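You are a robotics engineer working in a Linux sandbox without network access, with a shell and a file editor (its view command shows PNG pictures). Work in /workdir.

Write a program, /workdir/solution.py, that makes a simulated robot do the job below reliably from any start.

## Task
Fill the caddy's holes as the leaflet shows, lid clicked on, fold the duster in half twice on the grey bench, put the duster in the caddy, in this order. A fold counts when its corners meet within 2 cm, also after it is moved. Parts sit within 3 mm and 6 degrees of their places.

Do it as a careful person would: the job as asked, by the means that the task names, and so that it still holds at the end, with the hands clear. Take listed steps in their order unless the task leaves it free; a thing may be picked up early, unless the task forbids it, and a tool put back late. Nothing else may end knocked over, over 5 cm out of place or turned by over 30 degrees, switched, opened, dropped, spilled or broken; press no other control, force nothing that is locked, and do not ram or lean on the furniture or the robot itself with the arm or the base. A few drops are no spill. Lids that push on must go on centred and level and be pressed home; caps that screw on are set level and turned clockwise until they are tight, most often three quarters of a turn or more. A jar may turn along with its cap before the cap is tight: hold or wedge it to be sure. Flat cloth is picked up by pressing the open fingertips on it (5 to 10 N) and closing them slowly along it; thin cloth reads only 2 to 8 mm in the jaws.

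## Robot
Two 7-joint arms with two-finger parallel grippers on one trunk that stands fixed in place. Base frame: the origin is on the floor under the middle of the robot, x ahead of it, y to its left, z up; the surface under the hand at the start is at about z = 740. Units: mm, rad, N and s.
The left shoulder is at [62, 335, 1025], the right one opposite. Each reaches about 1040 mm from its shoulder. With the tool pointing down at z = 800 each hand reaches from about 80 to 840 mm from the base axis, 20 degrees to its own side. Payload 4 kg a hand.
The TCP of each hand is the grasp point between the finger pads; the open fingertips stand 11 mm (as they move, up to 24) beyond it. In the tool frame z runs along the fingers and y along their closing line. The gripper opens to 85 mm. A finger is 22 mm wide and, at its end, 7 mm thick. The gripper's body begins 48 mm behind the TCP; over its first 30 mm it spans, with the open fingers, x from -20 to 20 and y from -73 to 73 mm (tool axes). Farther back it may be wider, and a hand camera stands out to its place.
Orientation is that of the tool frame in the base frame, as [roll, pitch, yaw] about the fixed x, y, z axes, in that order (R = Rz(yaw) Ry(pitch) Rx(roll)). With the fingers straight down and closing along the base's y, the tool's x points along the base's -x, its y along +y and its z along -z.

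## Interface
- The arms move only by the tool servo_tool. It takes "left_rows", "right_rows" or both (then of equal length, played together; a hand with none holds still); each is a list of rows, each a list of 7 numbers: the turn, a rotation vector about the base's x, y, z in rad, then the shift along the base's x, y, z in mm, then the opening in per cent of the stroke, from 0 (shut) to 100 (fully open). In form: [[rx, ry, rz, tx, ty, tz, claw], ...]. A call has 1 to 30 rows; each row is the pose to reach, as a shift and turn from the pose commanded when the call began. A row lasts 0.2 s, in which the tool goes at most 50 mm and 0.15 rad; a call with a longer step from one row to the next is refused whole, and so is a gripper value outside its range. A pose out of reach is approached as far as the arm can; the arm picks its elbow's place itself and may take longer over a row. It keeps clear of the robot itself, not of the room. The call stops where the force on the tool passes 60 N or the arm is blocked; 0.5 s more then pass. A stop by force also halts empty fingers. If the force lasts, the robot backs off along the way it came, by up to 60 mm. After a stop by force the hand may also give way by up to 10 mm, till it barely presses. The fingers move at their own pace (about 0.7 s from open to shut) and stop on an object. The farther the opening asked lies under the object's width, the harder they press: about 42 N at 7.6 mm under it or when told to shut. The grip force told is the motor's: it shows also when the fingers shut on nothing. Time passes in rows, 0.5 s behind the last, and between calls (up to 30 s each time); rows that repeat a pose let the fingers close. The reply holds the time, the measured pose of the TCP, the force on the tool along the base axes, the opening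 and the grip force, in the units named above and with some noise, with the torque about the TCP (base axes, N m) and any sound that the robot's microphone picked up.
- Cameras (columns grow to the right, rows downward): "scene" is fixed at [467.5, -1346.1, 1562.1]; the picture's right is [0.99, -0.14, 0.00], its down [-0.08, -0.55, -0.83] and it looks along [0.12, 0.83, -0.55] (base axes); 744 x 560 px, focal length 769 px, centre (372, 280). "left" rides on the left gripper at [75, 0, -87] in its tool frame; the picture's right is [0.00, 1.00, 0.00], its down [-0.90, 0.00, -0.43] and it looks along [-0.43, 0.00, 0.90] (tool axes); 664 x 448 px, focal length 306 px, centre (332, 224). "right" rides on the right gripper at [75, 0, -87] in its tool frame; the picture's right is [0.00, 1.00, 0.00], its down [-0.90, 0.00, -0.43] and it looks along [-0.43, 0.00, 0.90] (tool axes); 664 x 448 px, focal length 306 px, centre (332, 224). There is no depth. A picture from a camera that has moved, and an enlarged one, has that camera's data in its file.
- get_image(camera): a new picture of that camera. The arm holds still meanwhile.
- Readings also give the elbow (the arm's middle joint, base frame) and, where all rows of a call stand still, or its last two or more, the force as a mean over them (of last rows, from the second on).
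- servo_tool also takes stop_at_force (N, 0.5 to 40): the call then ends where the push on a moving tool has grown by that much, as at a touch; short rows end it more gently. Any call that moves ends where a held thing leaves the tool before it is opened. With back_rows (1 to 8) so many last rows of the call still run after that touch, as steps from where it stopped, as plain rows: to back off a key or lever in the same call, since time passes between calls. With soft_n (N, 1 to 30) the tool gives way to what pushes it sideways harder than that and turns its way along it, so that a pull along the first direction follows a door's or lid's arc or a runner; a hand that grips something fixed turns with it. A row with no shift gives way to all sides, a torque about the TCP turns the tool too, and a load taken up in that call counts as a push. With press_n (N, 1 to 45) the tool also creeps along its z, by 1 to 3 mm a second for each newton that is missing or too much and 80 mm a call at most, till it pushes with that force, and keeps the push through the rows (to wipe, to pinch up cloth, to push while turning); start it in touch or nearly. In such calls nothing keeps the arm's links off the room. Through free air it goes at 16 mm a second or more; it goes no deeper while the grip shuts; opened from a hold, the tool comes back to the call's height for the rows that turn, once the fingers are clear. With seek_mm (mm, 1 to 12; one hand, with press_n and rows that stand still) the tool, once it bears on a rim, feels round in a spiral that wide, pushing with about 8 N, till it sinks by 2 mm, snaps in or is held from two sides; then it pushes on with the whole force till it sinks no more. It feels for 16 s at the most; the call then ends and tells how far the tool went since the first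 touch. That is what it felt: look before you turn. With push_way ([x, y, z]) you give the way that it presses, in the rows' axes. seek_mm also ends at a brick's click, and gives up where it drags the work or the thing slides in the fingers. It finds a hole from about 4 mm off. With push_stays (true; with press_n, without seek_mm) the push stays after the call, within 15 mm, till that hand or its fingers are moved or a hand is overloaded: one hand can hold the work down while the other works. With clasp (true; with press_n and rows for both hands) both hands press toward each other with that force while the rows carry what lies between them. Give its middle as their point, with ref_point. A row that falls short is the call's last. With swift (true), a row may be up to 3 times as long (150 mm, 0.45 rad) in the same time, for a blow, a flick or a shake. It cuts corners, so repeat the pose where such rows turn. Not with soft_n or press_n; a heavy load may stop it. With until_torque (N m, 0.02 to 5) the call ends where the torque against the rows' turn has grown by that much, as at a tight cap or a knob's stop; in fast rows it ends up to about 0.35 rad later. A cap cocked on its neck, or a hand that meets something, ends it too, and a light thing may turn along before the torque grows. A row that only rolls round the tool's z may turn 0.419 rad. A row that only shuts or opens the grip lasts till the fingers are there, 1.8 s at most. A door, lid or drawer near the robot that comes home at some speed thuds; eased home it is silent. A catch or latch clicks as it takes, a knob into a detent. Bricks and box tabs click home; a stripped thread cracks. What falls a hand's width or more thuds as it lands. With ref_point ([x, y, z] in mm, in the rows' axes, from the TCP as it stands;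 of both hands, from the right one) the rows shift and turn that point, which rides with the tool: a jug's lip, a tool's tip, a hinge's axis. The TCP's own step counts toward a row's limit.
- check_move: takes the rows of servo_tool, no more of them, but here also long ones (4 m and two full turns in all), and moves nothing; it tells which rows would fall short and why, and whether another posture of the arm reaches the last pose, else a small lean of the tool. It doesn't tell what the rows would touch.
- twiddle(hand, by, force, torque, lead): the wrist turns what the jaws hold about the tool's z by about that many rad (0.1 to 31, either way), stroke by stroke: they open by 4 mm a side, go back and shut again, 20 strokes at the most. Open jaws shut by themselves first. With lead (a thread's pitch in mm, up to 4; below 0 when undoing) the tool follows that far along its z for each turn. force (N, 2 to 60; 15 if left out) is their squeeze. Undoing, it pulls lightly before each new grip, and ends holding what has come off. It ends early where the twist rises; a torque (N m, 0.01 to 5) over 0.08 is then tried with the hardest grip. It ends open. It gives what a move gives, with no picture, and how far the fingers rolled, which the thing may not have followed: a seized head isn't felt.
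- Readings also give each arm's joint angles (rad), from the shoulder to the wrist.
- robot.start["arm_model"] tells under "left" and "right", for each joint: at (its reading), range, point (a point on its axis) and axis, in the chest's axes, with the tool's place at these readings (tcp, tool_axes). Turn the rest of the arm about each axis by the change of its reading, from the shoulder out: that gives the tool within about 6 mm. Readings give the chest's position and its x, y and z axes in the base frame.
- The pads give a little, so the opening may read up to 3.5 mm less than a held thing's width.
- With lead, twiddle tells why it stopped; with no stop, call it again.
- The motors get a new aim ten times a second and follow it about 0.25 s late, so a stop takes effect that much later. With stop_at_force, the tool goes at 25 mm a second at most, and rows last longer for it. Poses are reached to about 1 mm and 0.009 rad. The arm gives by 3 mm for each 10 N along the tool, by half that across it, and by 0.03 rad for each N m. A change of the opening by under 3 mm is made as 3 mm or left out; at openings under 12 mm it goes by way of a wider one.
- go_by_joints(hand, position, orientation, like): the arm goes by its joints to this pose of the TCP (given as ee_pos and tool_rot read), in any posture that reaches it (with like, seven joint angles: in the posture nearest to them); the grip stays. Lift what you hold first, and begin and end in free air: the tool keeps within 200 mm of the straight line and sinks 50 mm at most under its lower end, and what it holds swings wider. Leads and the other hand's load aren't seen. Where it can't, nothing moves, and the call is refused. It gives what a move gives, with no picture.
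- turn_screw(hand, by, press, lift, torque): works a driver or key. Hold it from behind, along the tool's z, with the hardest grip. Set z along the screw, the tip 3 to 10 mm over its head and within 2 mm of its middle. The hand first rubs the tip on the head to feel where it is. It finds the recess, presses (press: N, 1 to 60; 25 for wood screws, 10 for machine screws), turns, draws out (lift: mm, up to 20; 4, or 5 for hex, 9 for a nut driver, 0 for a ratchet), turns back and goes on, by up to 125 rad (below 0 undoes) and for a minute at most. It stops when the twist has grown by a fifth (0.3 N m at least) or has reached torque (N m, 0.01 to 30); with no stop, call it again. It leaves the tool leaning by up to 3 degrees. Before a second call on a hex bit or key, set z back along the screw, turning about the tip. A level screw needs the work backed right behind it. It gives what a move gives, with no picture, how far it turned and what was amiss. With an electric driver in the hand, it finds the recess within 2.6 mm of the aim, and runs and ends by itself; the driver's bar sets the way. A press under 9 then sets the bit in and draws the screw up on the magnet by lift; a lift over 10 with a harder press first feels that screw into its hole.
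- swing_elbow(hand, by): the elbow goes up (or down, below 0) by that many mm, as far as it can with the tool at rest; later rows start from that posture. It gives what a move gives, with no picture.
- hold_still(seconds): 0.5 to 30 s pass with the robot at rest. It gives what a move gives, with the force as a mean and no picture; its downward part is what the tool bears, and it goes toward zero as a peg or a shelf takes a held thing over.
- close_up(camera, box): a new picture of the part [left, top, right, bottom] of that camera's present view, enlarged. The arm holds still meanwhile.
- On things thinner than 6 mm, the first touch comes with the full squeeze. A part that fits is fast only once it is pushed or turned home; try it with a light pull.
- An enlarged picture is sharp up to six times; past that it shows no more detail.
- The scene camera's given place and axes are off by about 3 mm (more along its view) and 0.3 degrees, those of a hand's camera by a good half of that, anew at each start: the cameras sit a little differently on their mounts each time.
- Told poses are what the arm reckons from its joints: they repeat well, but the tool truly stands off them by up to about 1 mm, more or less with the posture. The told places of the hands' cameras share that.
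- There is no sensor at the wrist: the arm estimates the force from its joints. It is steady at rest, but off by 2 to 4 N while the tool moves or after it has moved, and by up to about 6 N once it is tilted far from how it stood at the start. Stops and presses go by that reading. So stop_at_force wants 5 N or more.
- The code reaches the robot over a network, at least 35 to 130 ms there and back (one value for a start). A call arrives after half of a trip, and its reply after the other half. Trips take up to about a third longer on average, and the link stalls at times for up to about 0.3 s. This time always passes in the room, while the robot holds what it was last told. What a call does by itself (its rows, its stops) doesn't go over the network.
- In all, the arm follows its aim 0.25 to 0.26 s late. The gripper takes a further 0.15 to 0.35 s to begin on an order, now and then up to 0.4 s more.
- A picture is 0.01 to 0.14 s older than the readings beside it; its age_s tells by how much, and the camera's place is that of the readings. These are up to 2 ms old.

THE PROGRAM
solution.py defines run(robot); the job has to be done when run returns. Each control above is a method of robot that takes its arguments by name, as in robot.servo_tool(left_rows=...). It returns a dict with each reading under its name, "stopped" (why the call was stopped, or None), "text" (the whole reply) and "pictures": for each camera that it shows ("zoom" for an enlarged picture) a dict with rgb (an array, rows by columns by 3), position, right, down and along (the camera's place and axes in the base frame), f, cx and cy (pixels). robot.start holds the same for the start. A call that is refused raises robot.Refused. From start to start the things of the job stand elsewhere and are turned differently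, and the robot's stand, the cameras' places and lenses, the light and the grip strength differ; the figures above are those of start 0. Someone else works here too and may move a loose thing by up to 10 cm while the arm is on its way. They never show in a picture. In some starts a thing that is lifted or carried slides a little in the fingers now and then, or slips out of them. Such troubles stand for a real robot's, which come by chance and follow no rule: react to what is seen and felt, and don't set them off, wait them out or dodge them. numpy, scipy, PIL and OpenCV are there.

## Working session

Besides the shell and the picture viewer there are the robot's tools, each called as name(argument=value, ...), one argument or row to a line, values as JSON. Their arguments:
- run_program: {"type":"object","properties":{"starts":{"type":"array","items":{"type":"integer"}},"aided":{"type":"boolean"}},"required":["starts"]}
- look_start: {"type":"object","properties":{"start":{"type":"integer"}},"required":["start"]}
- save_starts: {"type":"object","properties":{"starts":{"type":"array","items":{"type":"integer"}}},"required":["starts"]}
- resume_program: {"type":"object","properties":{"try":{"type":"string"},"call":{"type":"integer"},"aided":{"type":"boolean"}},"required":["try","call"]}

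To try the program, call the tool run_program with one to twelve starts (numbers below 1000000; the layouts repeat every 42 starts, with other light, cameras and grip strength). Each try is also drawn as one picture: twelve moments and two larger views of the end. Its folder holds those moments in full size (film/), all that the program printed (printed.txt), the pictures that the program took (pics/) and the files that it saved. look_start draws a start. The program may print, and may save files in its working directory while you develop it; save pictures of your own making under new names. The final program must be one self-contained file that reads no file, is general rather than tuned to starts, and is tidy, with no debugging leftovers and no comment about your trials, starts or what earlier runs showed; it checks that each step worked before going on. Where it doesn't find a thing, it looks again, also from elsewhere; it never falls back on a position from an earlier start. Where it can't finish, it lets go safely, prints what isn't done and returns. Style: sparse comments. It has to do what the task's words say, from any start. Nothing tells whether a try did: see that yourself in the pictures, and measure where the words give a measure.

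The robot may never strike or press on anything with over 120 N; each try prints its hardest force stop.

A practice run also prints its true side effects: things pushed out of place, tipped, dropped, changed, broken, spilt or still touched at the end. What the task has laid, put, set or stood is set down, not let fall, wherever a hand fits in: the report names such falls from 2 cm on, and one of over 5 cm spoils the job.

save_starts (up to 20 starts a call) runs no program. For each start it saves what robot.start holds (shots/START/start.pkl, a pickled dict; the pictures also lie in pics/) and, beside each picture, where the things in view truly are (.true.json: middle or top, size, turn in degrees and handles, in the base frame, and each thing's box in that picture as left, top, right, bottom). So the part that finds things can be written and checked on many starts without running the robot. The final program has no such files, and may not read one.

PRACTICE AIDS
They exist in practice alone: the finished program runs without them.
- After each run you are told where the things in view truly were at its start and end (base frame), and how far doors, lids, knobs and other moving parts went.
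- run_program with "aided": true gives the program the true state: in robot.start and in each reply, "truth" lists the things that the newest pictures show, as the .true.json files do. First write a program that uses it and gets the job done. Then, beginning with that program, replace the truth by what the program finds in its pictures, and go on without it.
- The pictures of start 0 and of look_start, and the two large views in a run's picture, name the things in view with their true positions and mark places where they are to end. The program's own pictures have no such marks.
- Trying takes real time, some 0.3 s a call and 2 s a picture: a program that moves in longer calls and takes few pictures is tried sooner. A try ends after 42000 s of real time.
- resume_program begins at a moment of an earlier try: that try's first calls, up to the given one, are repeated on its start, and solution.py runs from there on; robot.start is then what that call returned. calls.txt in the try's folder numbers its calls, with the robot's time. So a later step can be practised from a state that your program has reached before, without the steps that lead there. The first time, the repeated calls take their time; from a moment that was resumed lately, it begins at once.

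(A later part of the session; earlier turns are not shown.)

```bash
cd /workdir && cat src/a_motion.py src/c_world.py
```

```text
import collections
import contextlib
import copy
import itertools
import math

import cv2
import numpy as np
from scipy import ndimage, optimize
from scipy.spatial.transform import Rotation

HANDS = ("left", "right")
OTHER = {"left": "right", "right": "left"}
SIDE = {"left": 1.0, "right": -1.0}
SHOULDER = {"left": np.array([60.0, 330.0, 1025.0]), "right": np.array([60.0, -330.0, 1025.0])}
UPPER_ARM, FOREARM, WRIST_TO_TCP = 421.0, 314.5, 309.5
WRIST_REACH = 712.0
MAST_ROOM = 95.0
STROKE = 85.0
CAMERA_AT = np.array([75.0, 0.0, -87.3])
CAMERA_AXES = np.array([[0.0, 1.0, 0.0], [-0.9022, 0.0, -0.4313], [-0.4313, 0.0, 0.9022]]).T
BENCH_Z = 740.0
UP = np.array([0.0, 0.0, 1.0])


class Failed(Exception):
    """A step that did not work."""


def unit(v):
    v = np.asarray(v, float)
    return v / max(norm(v), 1e-9)


def norm(v):
    return math.hypot(*v)


def wrap(a, period=2 * math.pi):
    return (a + period / 2) % period - period / 2


def at(xy, z):
    return np.array([xy[0], xy[1], z], float)


def way(angle):
    return np.array([math.cos(angle), math.sin(angle)])


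def bearing(v):
    return math.atan2(v[1], v[0])


def across(v):
    return np.array([-v[1], v[0]])


def turn(vector):
    return Rotation.from_rotvec(vector).as_matrix()


def tool_axes(heading, pitch=0.0):
    """Fingers down with the camera towards heading; pitch swings the fingertips that way."""
    c, s, cp, sp = math.cos(heading), math.sin(heading), math.cos(pitch), math.sin(pitch)
    return np.array([[c * cp, s, c * sp], [s * cp, -c, s * sp], [sp, 0.0, -cp]])


def leaning(heading, lean):
    """Like tool_axes, with the fingertips swung along the level vector lean by its length."""
    return turn([lean[1], -lean[0], 0.0]) @ tool_axes(heading)


def split_axes(axes):
    """The heading and the lean of a tool orientation."""
    z = axes[:, 2]
    lean = unit(z[:2]) * math.atan2(norm(z[:2]), -z[2])
    return math.atan2(axes[1, 0] + axes[0, 1], axes[0, 0] - axes[1, 1]), lean


def wrist_of(hand, pos, axes):
    return np.asarray(pos) - WRIST_TO_TCP * axes[:, 2] - SHOULDER[hand]


def wrist_roll(hand, pos, axes, joints=None):
    """How far the camera is turned from pointing away from the shoulder."""
    spin, bend, roll = (plain_posture(hand, pos, axes) if joints is None else joints)[4:]
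    rough = -SIDE[hand] * (roll + spin * max(math.cos(bend), 0))
    return rough + wrap(split_axes(axes)[0] - bearing(wrist_of(hand, pos, axes)) - rough)


def hinge(index, angle):
    """The turn of one joint: even joints roll about the link, odd ones bend it."""
    c, s = math.cos(angle), math.sin(angle)
    return np.array([[c, 0, s], [0, 1, 0], [-s, 0, c]] if index % 2 else [[c, -s, 0], [s, c, 0], [0, 0, 1]])


def senses(hand):
    return np.array([-SIDE[hand], 1, SIDE[hand], 1, SIDE[hand], 1, SIDE[hand]])


def chain(hand, joints):
    """The places and axes of an arm's joints, and the pose of its tool."""
    frame, point, points, axes = np.eye(3), SHOULDER[hand], [], []
    for index, (sense, length) in enumerate(zip(senses(hand), (0, 0, UPPER_ARM, 0, FOREARM, 0, WRIST_TO_TCP))):
        points.append(point)
        axes.append(sense * frame[:, 2 - index % 2])
        frame = frame @ hinge(index, sense * joints[index])
        point = point + length * frame[:, 2]
    return np.array(points), np.array(axes), point, frame * [-1, -1, 1]


def rehearse(hand, joints, poses):
    """The postures that an arm takes on its way through these closely spaced poses."""
    postures = []
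    for pos, axes in poses:
        for _ in range(2):
            points, hinges, tcp, tool = chain(hand, joints)
            jacobian = np.r_[np.cross(hinges, tcp - points).T / 1000, hinges.T]
            error = np.r_[(pos - tcp) / 1000, np.cross(tool.T, axes.T).sum(0) / 2]
            joints = joints + jacobian.T @ np.linalg.solve(jacobian @ jacobian.T + 1e-4 * np.eye(6), error)
        postures.append(joints)
    return postures


def ball_joint(frame):
    """The roll, bend and roll that make up a turn."""
    return bearing(frame[:, 2]), math.acos(max(-1, min(1, frame[2, 2]))), math.atan2(frame[2, 1], -frame[2, 0])


def plain_posture(hand, pos, axes, swivel=0.0):
    """The joint angles for a pose with the elbow straight up, or swung outward by swivel."""
    wrist = wrist_of(hand, pos, axes)
    span, rise = norm(wrist), math.atan2(wrist[2], norm(wrist[:2]))
    lift, dip = (math.acos(max(-1, min(1, (a * a + span * span - b * b) / (2 * a * span))))
                 for a, b in ((UPPER_ARM, FOREARM), (FOREARM, UPPER_ARM)))
    shoulder = bearing(wrist), math.pi / 2 - rise - lift, 0
    upper = hinge(0, shoulder[0]) @ hinge(1, shoulder[1])
    if swivel:
        upper = turn(-SIDE[hand] * swivel * unit(wrist)) @ upper
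        shoulder = ball_joint(upper)
    return senses(hand) * [*shoulder, lift + dip, *ball_joint((upper @ hinge(1, lift + dip)).T @ axes * [-1, -1, 1])]


def backhand_posture(hand, pos, axes, swivel):
    """Like plain_posture, with the wrist bent the other way."""
    return wrap(plain_posture(hand, pos, axes, swivel) * [1, 1, 1, 1, 1, -1, 1] + [0, 0, 0, 0, math.pi, 0, math.pi])


def joint_strain(joints):
    """Zero for an easy posture, one or more near the end of a joint's range or with a joint stretched straight."""
    swing, shoulder, twist, elbow, spin, bend, roll = joints
    return max(0.0, 1 + max((0.51 - elbow) / 0.53, (elbow - 2.46) / 0.14, (0.2 - bend) / 0.25, (bend - 1.96) / 0.2,
                            (abs(roll) - 2.6) / 0.7, (max(abs(spin), abs(twist), abs(swing) + 0.6) - 2.5) / 0.8))


def strain(hand, pos, axes):
    wrist, joints = wrist_of(hand, pos, axes), plain_posture(hand, pos, axes)
    return max(joint_strain(joints), 1 + (norm(wrist) - WRIST_REACH) / 70, 1 + (170 - norm(wrist[:2])) / 60,
               1 + (0.06 - joints[1]) / 0.15, 1 + (MAST_ROOM - norm((wrist + SHOULDER[hand])[:2])) / 60)


def fingertip(width):
    """How far the fingertips stand beyond the TCP at this opening."""
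    return math.sqrt(57.15 ** 2 - (width / 2 - 4.9) ** 2) - 32.4


def eased(count):
    t = np.arange(1, count + 1) / count
    return 0.5 * t + 0.25 * (1 - np.cos(math.pi * t))


class Rig:
    """The robot's arms and cameras, in absolute poses and millimetres of opening."""

    def __init__(self, robot):
        self.robot = robot
        self.state = dict(robot.start)
        self.claw = {hand: STROKE for hand in HANDS}
        self.mount = {hand: np.zeros(3) for hand in HANDS}
        self.cast = {}
        self.lens = {}
        self.sounds = ""

    def call(self, name, **arguments):
        reply = getattr(self.robot, name)(**arguments)
        self.state.update(reply)
        self.sounds += str(reply.get("heard", ""))
        return reply

    def pos(self, hand):
        return np.array(self.state[hand + "_ee_pos"], float)

    def axes(self, hand):
        return Rotation.from_euler("xyz", self.state[hand + "_tool_rot"]).as_matrix()

    def width(self, hand):
        return self.state[hand + "_width"]

    def force(self, hand):
        return np.array(self.state[hand + "_ft_force"], float)

    def joints(self, hand):
        return np.array(self.state[hand + "_joint angles"], float)

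    def roll(self, hand):
        return wrist_roll(hand, self.pos(hand), self.axes(hand), self.joints(hand))

    def play(self, tracks, **options):
        """Runs lists of (position, axes, opening), one for each hand, at five a second."""
        count = len(next(iter(tracks.values())))
        origin = {hand: (self.pos(hand), self.axes(hand)) for hand in tracks}
        for first in range(0, count, 30):
            rows = {}
            for hand, track in tracks.items():
                pos, axes = origin[hand]
                part = track[first:first + 30]
                rows[hand + "_rows"] = [
                    [*map(float, Rotation.from_matrix(r @ axes.T).as_rotvec()), *map(float, p - pos),
                     float(np.clip(100 * w / STROKE, 0, 100))] for p, r, w in part]
                origin[hand] = part[-1][:2]
                self.claw[hand] = part[-1][2]
            reply = self.call("servo_tool", **rows, **options)
            if reply["stopped"]:
                break
        return reply

    def leg(self, hand, start, goal, roll):
        """The straight way between two poses that keeps the wrist in range, and its length in rows."""
        heading, lean = split_axes(start[1])
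        goal_heading, goal_lean = split_axes(goal[1])
        swing = wrap(bearing(wrist_of(hand, *goal)) - bearing(wrist_of(hand, *start)))
        rough = wrist_roll(hand, *goal) - roll + swing
        spin = wrap(goal_heading - heading)
        if abs(spin) > 0.15:
            spin = rough + wrap(spin - rough)

        def pose(t):
            return start[0] + t * (goal[0] - start[0]), leaning(heading + t * spin, lean + t * (goal_lean - lean))
        return pose, norm(goal[0] - start[0]), abs(spin) + norm(goal_lean - lean)

    def legs(self, hand, goals):
        start, roll = (self.pos(hand), self.axes(hand)), self.roll(hand)
        for pos, axes in goals:
            goal = start[0] if pos is None else np.asarray(pos, float), start[1] if axes is None else axes
            yield self.leg(hand, start, goal, roll)
            start, roll = goal, wrist_roll(hand, *goal) if axes is not None else roll

    def poses_along(self, hand, goals):
        return [pose(t) for pose, length, angle in self.legs(hand, goals)
                for t in np.linspace(0, 1, 2 + int(length / 20 + angle / 0.2))]

    def follow(self, routes, claws=None, speed=185.0, **options):
        """Takes the hands together through their lists of (position, axes); None keeps what a hand has."""
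        tracks = {hand: [] for hand in routes}
        claws = {**self.claw, **{hand: w for hand, w in (claws or {}).items() if w is not None}}
        for legs in zip(*(self.legs(hand, goals) for hand, goals in routes.items())):
            count = max(math.ceil(max(length / (0.2 * speed), angle / 0.112, 1)) for _, length, angle in legs)
            for hand, (pose, _, _) in zip(routes, legs):
                tracks[hand] += [(*pose(t), claws[hand]) for t in eased(count)]
        return self.play(tracks, **options)

    def move(self, hand, pos=None, axes=None, claw=None, **options):
        return self.follow({hand: [(pos, axes)]}, {hand: claw}, **options)

    def shift(self, hand, by, **options):
        return self.move(hand, self.pos(hand) + by, **options)

    def jaws(self, openings, rows=1, **options):
        """Takes the jaws of each hand to an opening, evenly over so many rows."""
        tracks = {hand: [(self.pos(hand), self.axes(hand), w)
                         for w in np.linspace(self.claw[hand], goal, rows + 1)[1:]]
                  for hand, goal in openings.items()}
        return self.play({hand: track + track[-1:] * 2 for hand, track in tracks.items()}, **options)

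    def look(self, camera, box=None):
        if box is None:
            picture = self.call("get_image", camera=camera)["pictures"][camera]
        else:
            picture = self.call("close_up", camera=camera, box=[int(b) for b in box])["pictures"]["zoom"]
        return self.view_of(camera, picture)

    def peer(self, hand, point, radius):
        """An enlarged picture from a hand of what lies round a point."""
        local = CAMERA_AXES.T @ (self.axes(hand).T @ (point - self.pos(hand)) - CAMERA_AT)
        lens = self.lens[hand]
        half = np.minimum(lens.size / lens.size[1] * max(radius * lens.f / local[2], 40), lens.size / 2)
        middle = np.clip(lens.f * local[:2] / local[2] + lens.centre, half, lens.size - half)
        return self.look(hand, [*(middle - half), *(middle + half)])

    def unwind(self, hand, pos, axes, posture=None):
        """Goes to a pose by the joints, into a posture or else with the elbow up."""
        posture = plain_posture(hand, pos, axes) if posture is None else posture
        self.call("go_by_joints", hand=hand, position=[float(p) for p in pos], like=posture.tolist(),
                  orientation=[float(a) for a in Rotation.from_matrix(axes).as_euler("xyz")])

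    def is_at(self, hand, pos, axes, within=6.0):
        return norm(self.pos(hand) - pos) < within and Rotation.from_matrix(self.axes(hand) @ axes.T).magnitude() < 0.05

    def view_of(self, camera, picture):
        view = View(picture, self.cast.get(camera))
        if camera in HANDS:
            view.ride(self.pos(camera), self.axes(camera), self.width(camera), self.mount[camera])
            self.lens.setdefault(camera, view)
        return view
SIZES = {"can": (26.0, 42.0), "lid": (27.0, 11.0), "stick": (13.0, 56.0), "bar": (16.0, 62.0), "brush": (12.0, 83.0)}
# For each part: its width in the jaws, the height on it that is gripped, and how far the fingertips pass that.
GRIPS = {"can": (52.0, 30.0, 8.5), "lid": (53.5, 6.5, 4.2), "stick": (26.0, 40.0, 14.0),
         "bar": (24.0, 43.0, 15.0), "brush": (20.0, 39.0, 14.0)}
PARK = {hand: (np.array([385.0, 510.0 * SIDE[hand], 950.0]), tool_axes(0.0)) for hand in HANDS}


def hand_balls(width):
    """Balls (x, y, z, radius) that fill a hand, in its tool frame; the first sixteen are the pads."""
    half, tip = width / 2, fingertip(width)
    finger = [(x, half + 3, tip - z, 5) for x in (-6, 6) for z in (5, 14, 23, 32)]
    links = [(0, half + 7, tip - 26, 9), (0, 46, -78, 21), (0, 15, -68, 20), (55, 28, -148, 24)]
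    links += [ball for x in (-6, 6) for ball in ((x, half + 18, tip - 50, 14), (x, half / 2 + 36, -56, 15))]
    body = [(80, 0, -97, 23), (-42, 0, -95, 24), (0, 0, -310, 56)] + [(0, 0, -z, 43) for z in range(118, 300, 32)]
    mirrored = [[(x, y * side, z, r) for x, y, z, r in balls for side in (1, -1)] for balls in (finger, links)]
    return np.array(mirrored[0] + mirrored[1] + body, float)


def placed(balls, pos, axes):
    return np.c_[pos + balls[:, :3] @ axes.T, balls[:, 3]]


def forearm_balls(hand, joints):
    points = chain(hand, joints)[0]
    return np.c_[np.linspace(points[5], points[3], 6), np.linspace(55, 70, 6)]


def box_distance(*overhangs):
    overhangs = np.stack(np.broadcast_arrays(*overhangs))
    return np.linalg.norm(np.maximum(overhangs, 0), axis=0) + np.minimum(overhangs.max(0), 0)


def into(frame, points):
    """The two level coordinates of points in a frame given as x, y and yaw."""
    off = np.asarray(points)[..., :2] - frame[:2]
    return off @ way(frame[2]), off @ across(way(frame[2]))


def out_of(frame, points):
    points = np.array(points, float)
    points[..., :2] = frame[:2] + points[..., :2] @ np.array([way(frame[2]), across(way(frame[2]))])
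    return points


def part_hull(name, origin, axes, margin=2.0):
    radius, height = SIZES[name]
    return origin + np.array([at((radius + margin) * way(a), z) for a in np.arange(0, 6.28, 0.4)
                              for z in (-margin, height + margin)]) @ axes.T


def part_balls(name, origin, axes):
    radius, height = SIZES[name]
    if name in ("can", "lid"):
< truncated lines 359-402 >
...5), np.where(v < -71, BLOCK_TOP, CADDY_FLOOR), BENCH_Z)

    def caddy_distance(self, points):
        u, v = into(self.caddy, points)
        tray = np.maximum(np.abs(u), np.abs(v - TRAY_MIDDLE[1]))
        return np.minimum(box_distance(np.abs(u) - 113, np.abs(v + 113) - 42, points[..., 2] - BLOCK_TOP),
                          box_distance(np.abs(tray - 109) - 4, points[..., 2] - TRAY_TOP))

    def leaflet_distance(self, points):
        u, v = into(self.leaflet, points)
        height = points[..., 2] - BENCH_Z
        return box_distance(np.abs(u) - 214, np.max([0.5 * height - 0.866 * (v + 104), height - 270, v - 100], 0))

    def room_on_bench(self, points):
        """How far these places on the bench are from its edges, the caddy and the leaflet."""
        u, v = into(self.caddy, points)
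        p, q = into(self.leaflet, points)
        return np.min([self.bench_margin(points), box_distance(np.abs(u) - 113, np.abs(v) - 155),
                       box_distance(np.abs(p) - 214, np.maximum(-104 - q, q - 400))], 0)

    def arm_balls(self, hand):
        rig = self.rig
        return np.r_[placed(hand_balls(rig.width(hand)), rig.pos(hand), rig.axes(hand)), forearm_balls(hand, rig.joints(hand))]

    def clearance(self, balls, skip=(), others=None):
        """The least distance from these balls to anything but the bench, the duster and the skipped things."""
        points, radii = balls[:, :3], balls[:, 3]
        u, v = into(self.bench, points)
        distances = [self.leaflet_distance(points), BENCH_HALF[0] + 50 - u, BENCH_HALF[1] + 180 - v]
        if "caddy" not in skip and self.caddy is not None:
            distances.append(self.caddy_distance(points))
        for name, (origin, axes) in self.parts.items():
            if name not in skip:
                radius, height = SIZES[name]
                x, y, z = ((points - origin) @ axes).T
                distances.append(box_distance(np.hypot(x, y) - radius, np.abs(z - height / 2) - height / 2))
        if others is not None:
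            distances.append((np.linalg.norm(points[:, None] - others[:, :3], axis=2) - others[:, 3]).min(1) - 25)
        return float((np.min(distances, 0) - radii).min())

    def heap_distance(self, balls):
        if not len(self.heap):
            return 999.0
        level = np.linalg.norm(balls[:, None, :2] - self.heap, axis=2).min(1)
        return float((box_distance(level - 4, balls[:, 2] - BENCH_Z - 60) - balls[:, 3]).min())

    def route(self, hand, pos, axes, balls, loaded):
        """The fault and the waypoints of the best way to a pose; a load stays low, over the bench and beside the duster."""
        rig = self.rig
        start, others = rig.pos(hand), self.arm_balls(OTHER[hand])

        def room(pose):
            now = placed(balls, *pose)
            return min(self.clearance(now, others=others), self.heap_distance(now) + 10)

        def ease(joints):
            return min(self.clearance(forearm_balls(hand, joints), others=others) - 10, 60 * (1.25 - joint_strain(joints)))

        def footing(pose):
            below = at(pose[0] + 20 * pose[1][:, 2], BENCH_Z)
            return min(self.bench_margin(below), self.heap_distance(np.array([[*below, 0]])))

        ends = (start, rig.axes(hand)), (pos, axes)
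        wanted = min(12.0 if loaded else 18.0, min(map(room, ends)) - 1)
        sure, easy = min(40.0, min(map(footing, ends)) - 1), min(0.0, ease(rig.joints(hand)) - 3)
        halfway, half_turned = next(rig.legs(hand, [(pos, axes)]))[0](0.5)
        outward = unit((halfway - SHOULDER[hand])[:2])
        upright = tool_axes(split_axes(half_turned)[0])
        best = math.inf, None
        for height, (radius, turned) in itertools.product(
                (0, 860, 915, 970, 1050), ((0, None), (520, half_turned), (400, half_turned), (630, half_turned), (520, upright))):
            goals = [(at(start, height), None)] * bool(height > start[2] + 5)
            if radius:
                goals.append((at(SHOULDER[hand][:2] + radius * outward, max(height, halfway[2])), turned))
            goals += [(at(pos, height), axes)] * bool(height > pos[2] + 5) + [(pos, axes)]
            poses = rig.poses_along(hand, goals)
            fault = max(0, wanted - min(map(room, poses)))
            if loaded:
                fault += max(0, sure - min(map(footing, poses))) / 20
            if fault < best[0] - 0.1:
                fault += max(0, easy - min(map(ease, rehearse(hand, rig.joints(hand), poses))))
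            if fault < best[0] - 0.1:
                best = fault, goals
            if fault < 0.1:
                break
        return best

    def travel(self, hand, pos, axes, claw=None, load=None):
        """Brings a hand through free air to a pose; load is balls in its tool frame."""
        rig = self.rig
        loaded = load is not None
        balls = np.concatenate([hand_balls(max(rig.width(hand), claw or 0))] + [load] * loaded)
        if rig.is_at(hand, pos, axes, 1.0) and claw in (None, rig.claw[hand]):
            return
        for attempt in range(3):
            if attempt == 2 and not loaded:
                self.unwind(hand)
            self.straighten(hand, 40 if attempt == 0 else 2)
            fault, goals = self.route(hand, pos, axes, balls, loaded)
            if fault > 4:
                note("ROUTE fault", hand, attempt, float(fault), pos, rig.joints(hand))
            if fault > (4, 8, 16)[attempt]:
                continue
            held = rig.width(hand)
            rig.follow({hand: goals}, {hand: claw}, 140 if loaded else 185)
            if loaded and rig.width(hand) < (held - 2.5 if held > 10 else 0.5):
                raise Failed("the load left the fingers")
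            if rig.is_at(hand, pos, axes):
                return
        raise Failed(f"the {hand} hand did not reach its place")

    def straighten(self, hand, sag):
        """Brings an arm's elbow back up if it has sunk by more than sag."""
        rig = self.rig
        top = chain(hand, plain_posture(hand, rig.pos(hand), rig.axes(hand)))[0][3, 2]
        sunk = top - chain(hand, rig.joints(hand))[0][3, 2]
        if sunk > sag:
            with contextlib.suppress(rig.robot.Refused):
                rig.call("swing_elbow", hand=hand, by=float(sunk))

    def unwind(self, hand):
        """Lifts an empty hand well clear and brings its arm back into the plain posture."""
        rig, pos, home = self.rig, self.rig.pos(hand), np.array([460.0, 310.0 * SIDE[hand], 1060.0])
        rig.follow({hand: [(at(pos, max(pos[2], 890)), None), (at((2 * pos + home) / 3, 1020), None)]})
        with contextlib.suppress(rig.robot.Refused):
            rig.unwind(hand, home, tool_axes(0.0))

    def park(self, hand):
        if norm(self.rig.pos(hand) - PARK[hand][0]) > 10:
            self.travel(hand, *PARK[hand], claw=STROKE)

    def viewpoint(self, hand, point, height, unlike=()):
        """A pose from which a hand's camera looks down on a point, away from the given camera places."""
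        outward = bearing(point - SHOULDER[hand])
        now = split_axes(self.rig.axes(hand))[0]
        others, balls = self.arm_balls(OTHER[hand]), hand_balls(STROKE)
        best = None
        for swing, pitch, scale in itertools.product(np.arange(-2.4, 2.5, 0.4), (-0.25, 0, 0.2, 0.45, 0.7), (1, 0.75)):
            axes = tool_axes(outward + swing, pitch)
            sight = axes @ CAMERA_AXES @ [0, -0.27, 1]
            camera = point + sight * scale * height / sight[2]
            pos = camera - axes @ CAMERA_AT
            effort = strain(hand, pos, axes)
            cost = effort + 20 * max(effort - 0.9, 0) + 4 * norm(sight[:2]) ** 2 + 3 * (1 - scale)
            cost += 0.2 * abs(wrap(outward + swing - now)) + sum(max(0, 3 - norm(camera - u) / 50) for u in unlike)
            if best is None or cost < best[0]:
                cost += max(0, 25 - self.clearance(placed(balls, pos, axes), others=others))
            if best is None or cost < best[0]:
                best = cost, pos, axes
        return best[1:]

    def overlook(self, point, height=420.0, unlike=(), hand=None):
        point = at(point, BENCH_Z)
        hand = hand or ("left" if point[1] > 0 else "right")
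        if abs(self.rig.pos(OTHER[hand])[1] - point[1]) < 330:
            self.park(OTHER[hand])
        self.travel(hand, *self.viewpoint(hand, point, height, unlike), claw=STROKE)
        return self.picture(hand)

    def picture(self, camera):
        view = self.rig.look(camera)
        view.balance(self.rig.cast.get(camera), self.bench_box())
        corners = lattice(*[(-0.9, 0.9)] * 3)
        balls = np.concatenate([self.arm_balls(hand) for hand in HANDS if hand != camera])
        return view.without([ball[:3] + ball[3] * corners for ball in balls])

    def bench_box(self):
        return self.bench[:2] - BENCH_HALF, self.bench[:2] + [60, BENCH_HALF[1]]

    def survey(self):
        """Finds the bench, the leaflet and the caddy, and returns views of the bench."""
        rig = self.rig
        first = [rig.view_of(camera, rig.robot.start["pictures"][camera]) for camera in HANDS]
        views = []
        for x, y in ((530, 330), (560, 170), (500, 450)):
            rig.follow({hand: [(at((x, y * SIDE[hand]), 1075), tool_axes(0.0, 0.15))] for hand in HANDS})
            views += [rig.look(hand) for hand in HANDS]
            wide = first + views + [rig.look("scene")]
            if self.find_furniture(wide):
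                break
        else:
            raise Failed("the bench and the leaflet were not found")
        for view in wide:
            view.balance(None, self.bench_box())
        for hand, view in zip(HANDS, views[-2:]):
            rig.cast[hand] = view.cast
            rig.mount[hand] = mount_offset([view, rig.peer(hand, rig.pos(hand), 45)], rig.width(hand))
        rig.cast["scene"] = wide[-1].cast
        views += [self.overlook(self.bench[:2] + [-170, y]) for y in (380, -40)]
        if not self.find_caddy(wide + views[-2:]):
            self.seek_caddy()
        self.find_heap(views)
        return views

    def find_furniture(self, views):
        rows = lattice(np.arange(450, 1000, 7), np.arange(-550, 550, 7), [0])
        self.bench, bench_score = search(bench_shape(), views, standing(), rows, (1, 1, 0.001), 5, 2)
        rows = lattice(np.arange(0, 320, 20), np.arange(-440, 440, 20), np.arange(-2.17, -0.9, 0.12)) + self.bench
        self.leaflet, leaflet_score = search(leaflet_shape(), views, standing(), rows, (1, 1, 0.005), 10, 2)
        note("furniture", self.bench, bench_score, self.leaflet, leaflet_score)
        return bench_score > 0.25 and leaflet_score > 0.28

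    def find_caddy(self, views):
        rows = lattice(np.arange(-270, 220, 16), np.arange(-540, 540, 16), np.arange(0, 6.28, 0.175)) + self.bench
        found, score = search(caddy_shape(), views, standing(), rows, (1, 1, 0.008), 8, 1.5)
        note("caddy", found, score)
        if score > 0.35:
            self.set_caddy(found)
        return score > 0.35

    def seek_caddy(self):
        places = [self.bench[:2] + [-120, y] for y in (-330, -100, 150, 400)]
        for place in places if self.caddy is None else [self.caddy[:2]] + places:
            if self.find_caddy([self.overlook(place)]):
                return
        raise Failed("the caddy was not found")

    def set_caddy(self, frame):
        """Takes the caddy's new place, with the parts that are in it."""
        for name, (origin, axes) in self.parts.items():
            u, v = into(self.caddy, origin)
            if abs(u) < 113 and abs(v) < 155:
                self.parts[name] = out_of(frame, [u, v, origin[2]]), turn((frame[2] - self.caddy[2]) * UP) @ axes
        self.caddy = np.array(frame[:3])

    def find_heap(self, views):
        places = out_of(self.bench, lattice(np.arange(-380, 300, 6), np.arange(-640, 640, 6), [BENCH_Z + 14]))
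        seen = sum(view.shows(places).astype(int) for view in views)
        yellow = sum(sample(view.yellow() * view.open, view.project(places)) for view in views)
        self.heap = places[(yellow > 0.6 * seen) & (seen > 0), :2]

    def hulls(self, but=None):
        """Points round the leaflet and round each known part."""
        board = [leaflet_point(x, rise) for x in (-218, 218) for rise in (-0.03, 1.02)] + [(218, 104, 0), (-218, 104, 0)]
        parts = [part_hull(name, *pose) for name, pose in self.parts.items() if name != but]
        return [out_of(self.leaflet, np.add(board, BENCH_Z * UP))] + parts

    def spot_part(self, name, views, places, lying=False):
        """The score and the pose of the best match of a part at or between these places."""
        yaws = np.arange(0, 6.28, 0.314) if lying else (0, 0.52, 1.05) if name == "bar" else (0,)
        rows = np.concatenate([np.c_[places[:, :2], np.full(len(places), yaw)] for yaw in yaws])
        poses, spin = resting(name, self.ground, lying), 0.04 if lying else 0.07 * (name == "bar")
        row, score = search(SHAPES[name], [view.without(self.hulls(name), self.heap) for view in views], poses, rows, (1, 1, spin), 3, 1.2)
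        note("spot", name, lying, row, score)
        return score, pose_of(poses, row)

    def find_parts(self, views):
        places = out_of(self.bench, lattice(np.arange(-345, 260, 4), np.arange(-605, 605, 4)))
        places = places[self.room_on_bench(places) > 5]
        views = [view.without([out_of(self.caddy, lattice((-115, 115), (-157, 157), (BENCH_Z, TRAY_TOP)))]) for view in views]
        for name in ("bar", "can", "stick", "lid", "brush"):
            score, pose = self.spot_part(name, views, places)
            if score > 0.33:
                self.parts[name] = pose

    def seek_part(self, name, near, empty):
        """Looks for a part, standing or lying, first near a place and then all over, but not at the empty spots."""
        middles = [self.bench[:2] + [x, y] for x in (-200, 20) for y in (0, 380, -380)]
        for middle in middles if near is None else [near[:2]] + middles:
            with contextlib.suppress(Failed):
                views = [self.overlook(middle, 360)]
                views.append(self.overlook(middle, 360, [views[0].origin]))
                places = at(middle, BENCH_Z + 15) + lattice(np.arange(-220, 221, 4), np.arange(-240, 241, 4), [0])
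                pixels = np.array([view.project(places) for view in views])
                inside = np.all((pixels > 35) & (pixels < views[0].size - 35), 2).any(0) & (self.bench_margin(places) > 8)
                for spot in empty:
                    inside &= np.linalg.norm(places[:, :2] - spot, axis=1) > 14
                rests = (False,) if name == "lid" else (False, True)
                score, pose = max((self.spot_part(name, views, places[inside], lying) for lying in rests), key=lambda match: match[0])
                if score > 0.33:
                    self.parts[name] = pose
                    return
        raise Failed(f"the {name} was not found")
```

```bash
cd /workdir && cat dev/aids.py dev/mock.py src/e_outline.py; cat tmp/m4.py; sed -n 1,60p tmp/g_brink_v1.py
```

```text
import time as _time, pickle as _pickle
np.set_printoptions(precision=1,suppress=True,linewidth=200)
def truth(rig,name):
    for t in rig.state.get('truth') or []:
        if t['name']==name: return t
def corners(rig):
    t=truth(rig,'duster')
    return None if t is None else np.array(t['own_corners'])
def zoom_scene(rig,p,r=250):
    v=View(rig.robot.start['pictures']['scene']) if 'scene' in rig.robot.start['pictures'] else getattr(rig,'_sv',None) or rig.look('scene')
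    rig._sv=v
    c=v.project(p); s=r*v.f/norm(p-v.origin)
    return rig.look('scene',[max(0,c[0]-s*1.33),max(0,c[1]-s),min(744,c[0]+s*1.33),min(560,c[1]+s)])
def show(rig,tag):
    t=truth(rig,'duster')
    print(tag,'t=%.0f'%rig.state['clock'],'real %.0f'%(_time.time()-_T0),'w',rig.width('left'),rig.width('right'),None if t is None else (np.array(t['own_corners']).astype(int).tolist(),t['lies_open'],{k:v for k,v in t.items() if k not in('name','centre','corners','own_corners','lies_open','box')}),rig.state['stopped'] or '')
_T0=_time.time()
_RIG=[None]
def note(*a):
    r=_RIG[0]
    s=' '.join(('%.2f'%x if isinstance(x,float) else np.array2string(x,precision=2 if abs(x).max()<20 else 1) if isinstance(x,np.ndarray) and x.size else str(x)) for x in a).replace('\n','')
    if r is None: print(s); return
    with open('notes.txt','a') as f: f.write('[%d t%.0f] %s\n'%(getattr(r,'_n',0),r.state.get('clock',0),s))
_STD=('clock','left_','right_','chest','left joints','right joints','taken')
_call0=Rig.call
def _call(self,name,**a):
    _RIG[0]=self; self._n=getattr(self,'_n',0)+1; t0=_time.time()
    try: r=_call0(self,name,**a)
    except Exception as e:
        note('REFUSED',name,str(e)[:300]); raise
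    extra=' | '.join(l for l in r['text'].split('\n') if not l.startswith(_STD) and 'times; it has' not in l and not (l.startswith('hardest press') and l==getattr(self,'_hp',None)))
    for l in r['text'].split('\n'):
        if l.startswith('hardest press'): self._hp=l
    hs=[h for h in HANDS if h+'_rows' in a or a.get('hand')==h]
    with open('trace.txt','a') as f:
        f.write('%d t%.1f (%.0fs) %s %s '%(self._n,self.state['clock'],_time.time()-_T0,name,{k:(len(v) if k.endswith('_rows') and isinstance(v,list) else v) for k,v in a.items()}))
        for h in hs:
            hd,ln=split_axes(self.axes(h)); f.write('%s %s hd%.0f lean%s w%.1f F%s J%s '%(h[0],self.pos(h),math.degrees(hd),np.round(np.degrees(ln)),self.width(h),self.force(h),np.array(self.state[h+'_joint angles'])))
        t=truth(self,'duster')
        if t and hs: f.write(' C%s'%np.array(t['own_corners']).astype(int).tolist())
        f.write(' '+extra+'\n')
    if extra and 'changed by as much as was asked' not in extra and not (extra.startswith('stops so far') and '|' not in extra): note('  >>',extra[:260])
    if 'camera' in a:
        c=a['camera']
        with open('views.pkl','ab') as f: _pickle.dump((self._n,c,(self.pos(c),self.axes(c),self.width(c),self.mount[c]) if c in HANDS else None,self.cast.get(c),{k:v for k,v in self.state.items() if k not in('pictures','text','arm_model')}),f)
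    return r
Rig.call=_call
def checkpoint(place,tag,extra=None):
    r=place.rig
    _pickle.dump(dict(n=r._n,extra=extra,sig=np.r_[r.pos('left'),r.pos('right'),r.state['clock']],lens={h:__import__('types').SimpleNamespace(size=v.size,f=v.f,centre=v.centre) for h,v in r.lens.items()},claw=r.claw,mount=r.mount,cast=r.cast,place={k:v for k,v in place.__dict__.items() if k!='rig'}),open('cp_%s.pkl'%tag,'wb'))
    note('CHECKPOINT',tag)
TN={'can':'blue polish can','lid':'can lid','stick':'white lime stick','bar':'red rouge bar','brush':'dabbing brush'}
def true_hold(rig,hand,name,origin,axes):
    t=truth(rig,TN[name])
    if not t: return ''
    d=np.array(t['centre'])-origin-SIZES[name][1]/2*axes[:,2]
    return 'TRUE(tool) %s tilt %s pitch %.1f'%(rig.axes(hand).T@d,t['tilt'],rig.axes(hand)[2,0])
def restore(robot):
    import glob
    for f in sorted(glob.glob('/workdir/runs/*/cp_*.pkl'))[::-1]:
        d=_pickle.load(open(f,'rb'))
        if 'sig' in d and abs(np.array(d['sig'])-np.r_[robot.start['left_ee_pos'],robot.start['right_ee_pos'],robot.start['clock']]).max()<2.5:
            r=Rig(robot); r.claw,r.mount,r.cast,r.lens,r._n=d['claw'],d['mount'],d['cast'],d['lens'],d['n']
            p=Workplace(r); p.__dict__.update(d['place']); p.extra=d.get('extra'); _RIG[0]=r; note('restored',f); return p
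def cnote(c,tag):
    t=truth(c.rig,'duster'); k=np.array(t['own_corners'])
    note(tag,k.astype(int).tolist(),'sides',[int(norm(k[i]-k[i-1])) for i in range(4)],'open',t['lies_open'],'top',t['top_z'],'w',c.rig.width('left'),c.rig.width('right'))
def startno():
    import os,re
    return int(re.search(r'start(\d+)',os.getcwd()).group(1))

def tipinfo(rig,t):
    k=corners(rig); d=np.linalg.norm(k[:,:2]-t[:2],axis=1); j=int(d.argmin())
    return (j,int(d[j]))
def expno():
    n=int(open('/workdir/tmp/exp').read()); open('/workdir/tmp/exp','w').write(str(n+1)); return n
def true_gap(rig,folds):
    k=corners(rig); D=np.linalg.norm(k[:,None]-k,axis=2)
    return float(D.max() if folds==2 else min(max(D[0,1],D[2,3]),max(D[0,3],D[1,2])))
class Enough(Exception): pass
def dev_neat(d,outline,frame,size,verdict):
    rig=d.rig; d.count=getattr(d,'count',0)+1; tray=d.place.ground(frame)!=BENCH_Z
    if d.folds or verdict: checkpoint(d.place,'f%d_%d'%(d.folds+tray,d.count),{k:v for k,v in d.__dict__.items() if k in('middle','folds','open_side')})
    g=0
    if d.folds:
        g=true_gap(rig,d.folds); k=corners(rig)
        pts=[out_of(frame,(size/2-12)*(u,v)) for u in (-1,1) for v in (-1,1)]
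        pts.sort(key=lambda p:np.linalg.norm(k[:,:2]-p,axis=1).min())
        for p in pts[:3-d.folds] if g<70 else []:
            for h in HANDS: rig.peer(h,at(p,CLOTH_Z),55)
    note('NEAT',d.folds+tray,size,float(outline.area/size.prod()),verdict,'gap',g)
    print('%d:%s'%(d.folds+tray,'%d'%g if d.folds else '%.2f'%(outline.area/CLOTH**2)),end=' ')
    if d.folds+tray<3 and (_time.time()-_T0>DEV_LIMIT+600*(d.folds>0 and g<20) ): raise Enough()
    return verdict if d.folds==0 else g<20
DEV_LIMIT=2700
def dev_held(h):
    for hd in HANDS: h.rig.peer(hd,h.tip(hd),50)
    cnote(h,'HELD %s %s'%(h.tip('left'),h.tip('right')))
import os; os.environ['OPENBLAS_NUM_THREADS']='1'
import sys; sys.path.insert(0,'/workdir/dev')
import env
from env import *
LOG=[]
def _note(*a): LOG.append(' '.join('%.2f'%x if isinstance(x,float) else str(x) for x in a))
env.note=_note; env.cnote=env.zoom_scene=env.tipinfo=lambda *a:None
Rig.call=env._call0
class Mock:
    class Refused(Exception): pass
    def __init__(s):
        s.j={h:plain_posture(h,*PARK[h]) for h in HANDS}; s.w={h:85. for h in HANDS}; s.t=0; s.start=s.state(); s.worst=0; s.gap=999
    def state(s):
        d={'stopped':None,'clock':s.t,'text':''}
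        for h in HANDS:
            _,_,p,R=chain(h,s.j[h]); d.update({h+'_ee_pos':p,h+'_tool_rot':Rotation.from_matrix(R).as_euler('xyz'),h+'_width':s.w[h],h+'_ft_force':[0,0,0],h+'_joint angles':s.j[h]})
        u=unit(d['right_ee_pos']-d['left_ee_pos']); d['left_ft_force']=3*u; d['right_ft_force']=-3*u
        return d
    def servo_tool(s,**a):
        for h in HANDS:
            if h+'_rows' in a:
                _,_,p,R=chain(h,s.j[h]); rows=np.array(a[h+'_rows']); n=len(rows)
                assert np.linalg.norm(np.diff(np.r_[np.zeros((1,3)),rows[:,3:6]],axis=0),axis=1).max()<=50
                js=rehearse(h,s.j[h],[(p+r[3:6],turn(r[:3])@R) for r in rows]); s.j[h]=js[-1]; s.w[h]=max(2,rows[-1,6]*.85); w,k=max((joint_strain(np.r_[j[:5],max(abs(j[5]),.3),j[6]]),k) for k,j in enumerate(js)); s.worst=max(s.worst,w)
                mast=min(np.linalg.norm(forearm_balls(h,j)[:,:2],axis=1).min() for j in js); sing=min(abs(j[5]) for j in js)
                if w>1.35 or mast<93 or sing<0.12:
                    import traceback; st=[f'{f.name}:{f.lineno}' for f in traceback.extract_stack() if 'g_brink' in f.filename or 'h_duster' in f.filename][-2:]
                    LOG.append(f'HARD {h[0]} {w:.1f} m{mast:.0f} s{sing:.2f} {k}/{n} {js[k]} '+' '.join(st))
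        s.t+=.5+.2*n
        return s.state()
    def swing_elbow(s,hand,by): s.j[hand]=plain_posture(hand,*chain(hand,s.j[hand])[2:]); return s.state()
    def go_by_joints(s,hand,like,**k): s.j[hand]=np.array(like); return s.state()
def outline_of(poly):
    o=Outline.__new__(Outline); P=np.array(list(poly)+[poly[0]],float)[:,:2]
    if cv2.contourArea(P.astype(np.float32),True)<0: P=P[::-1]
    run=np.r_[0,np.cumsum(np.linalg.norm(np.diff(P,axis=0),axis=1))]
    o.points=np.stack([np.interp(np.arange(0,run[-1],2),run,a) for a in P.T],1)
    m=cv2.moments(o.points.astype(np.float32)); o.area=m['m00']; o.middle=np.array([m['m10'],m['m01']])/o.area; o.whole=True
    def tip(i):
        (_,b,_),(_,a,_)=o.arm(i,-4,-44),o.arm(i,4,44); ang=(bearing(b)-bearing(a))%(2*math.pi)
        return Tip(o.points[i],bearing(-a-b),ang,1+2*abs(ang-math.pi/2),i)
    o.tip=tip
    return o
def rect(f,a,b): return out_of(f,[(a,b),(-a,b),(-a,-b),(a,-b)])
def setup(s):
    p=layout(s); p.rig=Rig(Mock()); p.heap=np.array(p.box)[:,:2]; d=Duster(p); p.heap=np.zeros((0,2)); LOG.clear(); p.seek_caddy=lambda:None; return p,d
CLOTH = 312.0
HALF = CLOTH / 2
CLOTH_Z = BENCH_Z + 1.5
Tip = collections.namedtuple("Tip", "point outward angle doubt index")


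class Outline:
    """The duster's outline on the bench: anticlockwise points 2 mm apart round what all views show as yellow."""

    def __init__(self, views, middle, z=CLOTH_Z, least=3000):
        steps = np.arange(-380, 380.0)
        places = at(middle, z) + np.dstack([*np.meshgrid(steps, steps), np.zeros((len(steps),) * 2)])
        pixels = [view.project(places).astype(np.float32) for view in views]
        seen = np.array([cv2.remap(view.open, p, None, cv2.INTER_LINEAR) > 0.99 for view, p in zip(views, pixels)])
        self.masks = [view.yellow().astype(np.float32) for view in views]
        yellow = np.array([cv2.remap(mask, p, None, cv2.INTER_LINEAR) for mask, p in zip(self.masks, pixels)])
        cover = cv2.GaussianBlur(np.where(seen, yellow, 1).min(0) * seen.any(0), (0, 0), 1.5) > 0.5
        contours = cv2.findContours(cover.astype(np.uint8), cv2.RETR_EXTERNAL, cv2.CHAIN_APPROX_NONE)[0]
        if not contours or max(map(cv2.contourArea, contours)) < least:
            raise Failed("the duster is not in sight")
        columns, rows = max(contours, key=cv2.contourArea)[::-1, 0].T
        self.views = views
        self.whole = ndimage.minimum_filter(seen.any(0), 9, mode="constant")[rows, columns].all()
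        rough = ndimage.gaussian_filter1d(places[rows, columns, :2], 1.5, axis=0, mode="wrap")
        run = np.r_[0, np.cumsum(np.linalg.norm(np.diff(rough, axis=0), axis=1))]
        self.points = np.stack([np.interp(np.arange(0, run[-1], 2), run, axis) for axis in rough.T], 1)
        moments = cv2.moments(self.points.astype(np.float32))
        self.area = moments["m00"]
        self.middle = np.array([moments["m10"], moments["m01"]]) / self.area

    def arm(self, index, first, last):
        """A point, the direction and the roughness of the stretch from first to last millimetre after a point."""
        some = self.points.take(index + np.arange(first // 2, last // 2, np.sign(last - first)), 0, mode="wrap")
        _, spread, directions = np.linalg.svd(some - some.mean(0), full_matrices=False)
        return some.mean(0), directions[0] * np.sign(directions[0] @ (some[-1] - some[0])), spread[1] / math.sqrt(len(some))

    def tip(self, index):
        """A point of the outline, with the doubt that it is a flat corner: about 1 for a sure one, 3 for an even chance."""
        point, angles = self.points[index], []
        for reach in (100, 44):
            (_, back, rough), (_, ahead, rougher) = self.arm(index, -4, -reach), self.arm(index, 4, reach)
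            angles.append(((bearing(back) - bearing(ahead)) % (2 * math.pi), max(rough, rougher)))
        (wide, roughness), (angle, _) = angles
        outward = bearing(-back - ahead)
        near = self.points.take(index + np.arange(-30, 31), 0, mode="wrap")
        fringe = near[:, None] - across(np.gradient(near, axis=0).T).T[:, None] * np.arange(0.5, 8, 0.5)[:, None]
        fringe = np.dstack([fringe, np.full(fringe.shape[:2], CLOTH_Z)])
        spill = sum(sample(mask, view.project(fringe)).sum(1).mean() for mask, view in zip(self.masks, self.views))
        fan = [at(point - r * way(outward + a * angle), CLOTH_Z) for r in range(14, 60, 4) for a in np.linspace(-0.35, 0.35, 7)]
        shading = np.mean([sample(cv2.GaussianBlur(view.tones[..., 2], (0, 0), 1.2), view.project(fan)).std() for view in self.views])
        doubt = 0.8 * abs(wide - math.pi / 2) + 0.3 * abs(angle - math.pi / 2) + 0.2 * roughness + 0.25 * spill + 9 * min(shading, 0.2)
        return Tip(point, outward, angle, doubt, index)

    def tips(self):
        before, after = (np.roll(self.points, k, 0) - self.points for k in (9, -9))
        angles = (np.arctan2(*before.T[::-1]) - np.arctan2(*after.T[::-1])) % (2 * math.pi)
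        return [self.tip(i) for i in np.flatnonzero((angles < 2.5) & (angles == ndimage.minimum_filter1d(angles, 21, mode="wrap")))]

    def corner(self, near, within):
        """The point that stands out most round a corner of about this place and direction."""
        close = np.linalg.norm(self.points - near[:2], axis=1) < within + 25
        point = self.points[np.argmax(np.where(close, self.points @ way(near[2]), -math.inf))]
        if norm(point - near[:2]) > within:
            raise Failed("the duster's corner is not where it should be")
        return point

    def box(self, yaw):
        """The frame, turned nearly by yaw, and the size of the tightest rectangle."""
        yaw += wrap(math.radians(cv2.minAreaRect(self.points.astype(np.float32))[2]) - yaw, math.pi / 2)
        local = np.array(into(np.array([0, 0, yaw]), self.points))
        note("box", np.ptp(local, axis=1), self.area / np.ptp(local, axis=1).prod())
        return at(out_of(np.array([0, 0, yaw]), (local.min(1) + local.max(1)) / 2), yaw), np.ptp(local, axis=1)
import sys; sys.path.insert(0,'/workdir/dev')
from mock import *
np.set_printoptions(precision=2)
p=layout(3); b=Brink.__new__(Brink); b.place=p
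for t in (.35,.4):
 for y in (0,40,60,80):
  for w in (58,64):
    R=[];S=[]
    for h in HANDS:
        tip=y+142*SIDE[h]; sl=math.asin((tip-w*SIDE[h])/334)
        R.append(b.effort(h,(215,tip),leaning(-SIDE[h]*math.pi/2,(0,sl)),(-7,5,t))); q=b.pose(h,(-7,5,t)); S.append('%.2f %s %s'%(strain(h,*q),(wrist_of(h,*q)+SHOULDER[h]).astype(int),plain_posture(h,*q)[3:]))
    print(t,y,w,*S,int(gap(R[0][1],R[1][1])))
INSET = 14.0
OVERHANG = 22.0
FORWARD = np.array([1.0, 0.0])


def rolled(axes, angle):
    """A tool orientation with its fingertips swung away from the robot."""
    return turn([0, -angle, 0]) @ axes


class Brink:
    """Work at the bench's front edge, where a finger gets under all layers of the cloth that stands out over it.

    A step is the forward shift and the height of the nearer fingertip from a hand's point, and the hand's tilt.
    """

    def __init__(self, hands):
        self.hands, self.place, self.rig = hands, hands.place, hands.rig
        bench = self.place.bench
        self.x = bench[0] - BENCH_HALF[0] + bench[1] * bench[2]
        self.upright, self.points = {}, {}
        lanes = itertools.product(np.arange(-100, 201, 10), (0.5, 0.45, 0.4), np.arange(-0.2, 0.31, 0.05))
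        self.y, self.tilt, self.slant = min(lanes, key=lambda lane: self.lane_cost(*lane))

    def pose(self, hand, step, width=2.0):
        forward, height, tilt = step
        axes = rolled(self.upright[hand], tilt)
        tip = at(self.points[hand] + forward * FORWARD, BENCH_Z + height)
        return tip + width / 2 * rolled(np.eye(3), tilt)[:, 0] - fingertip(width) * axes[:, 2], axes

    def pair_up(self, middle, slant):
        self.upright = {hand: leaning(SIDE[hand] * math.pi / 2, (0, slant)) for hand in HANDS}
        self.points = {hand: middle + np.array([0, (HALF / 2 - INSET) * SIDE[hand]]) for hand in HANDS}

    def effort(self, steps):
        poses = [(hand, *self.pose(hand, step)) for hand in self.points for step in steps]
        worst = max(strain(*pose) for pose in poses)
        if worst > 1.1:
            return 50 * worst
        room = min(self.place.clearance(placed(hand_balls(70), pos, axes)) for _, pos, axes in poses)
        return 2 * worst ** 4 + max(0, 15 - room) / 4

    def lane_cost(self, y, tilt, slant):
        self.pair_up(np.array([self.x, y]), slant)
        room = self.place.room_on_bench(lattice(np.linspace(40, CLOTH, 7), (-HALF / 2, HALF / 2)) + [self.x, y]).min()
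        return self.effort([(-7, 5, tilt)]) + 12 * (0.5 - tilt) + 4 * abs(slant) + abs(y) / 300 + (max(0, 35 - room) / 18) ** 2

    def go(self, *steps, width=0.0, speed=70):
        routes = {hand: [self.pose(hand, step, max(width, 2)) for step in steps] for hand in self.points}
        self.rig.follow(routes, dict.fromkeys(routes, width), speed)
        if not all(self.rig.is_at(hand, *poses[-1], 12) for hand, poses in routes.items()):
            raise Failed("the hands did not reach their places")

    def easy(self, forward, height, tilt):
        """The step with the tilt nearest to this one that the arms reach with ease."""
        def cost(step):
            return abs(step[2] - tilt) + 2 * max(strain(hand, *self.pose(hand, step)) for hand in self.points) ** 6
        return min(((forward, height, other) for other in np.arange(-0.6, 0.61, 0.05)), key=cost)

    @contextlib.contextmanager
```

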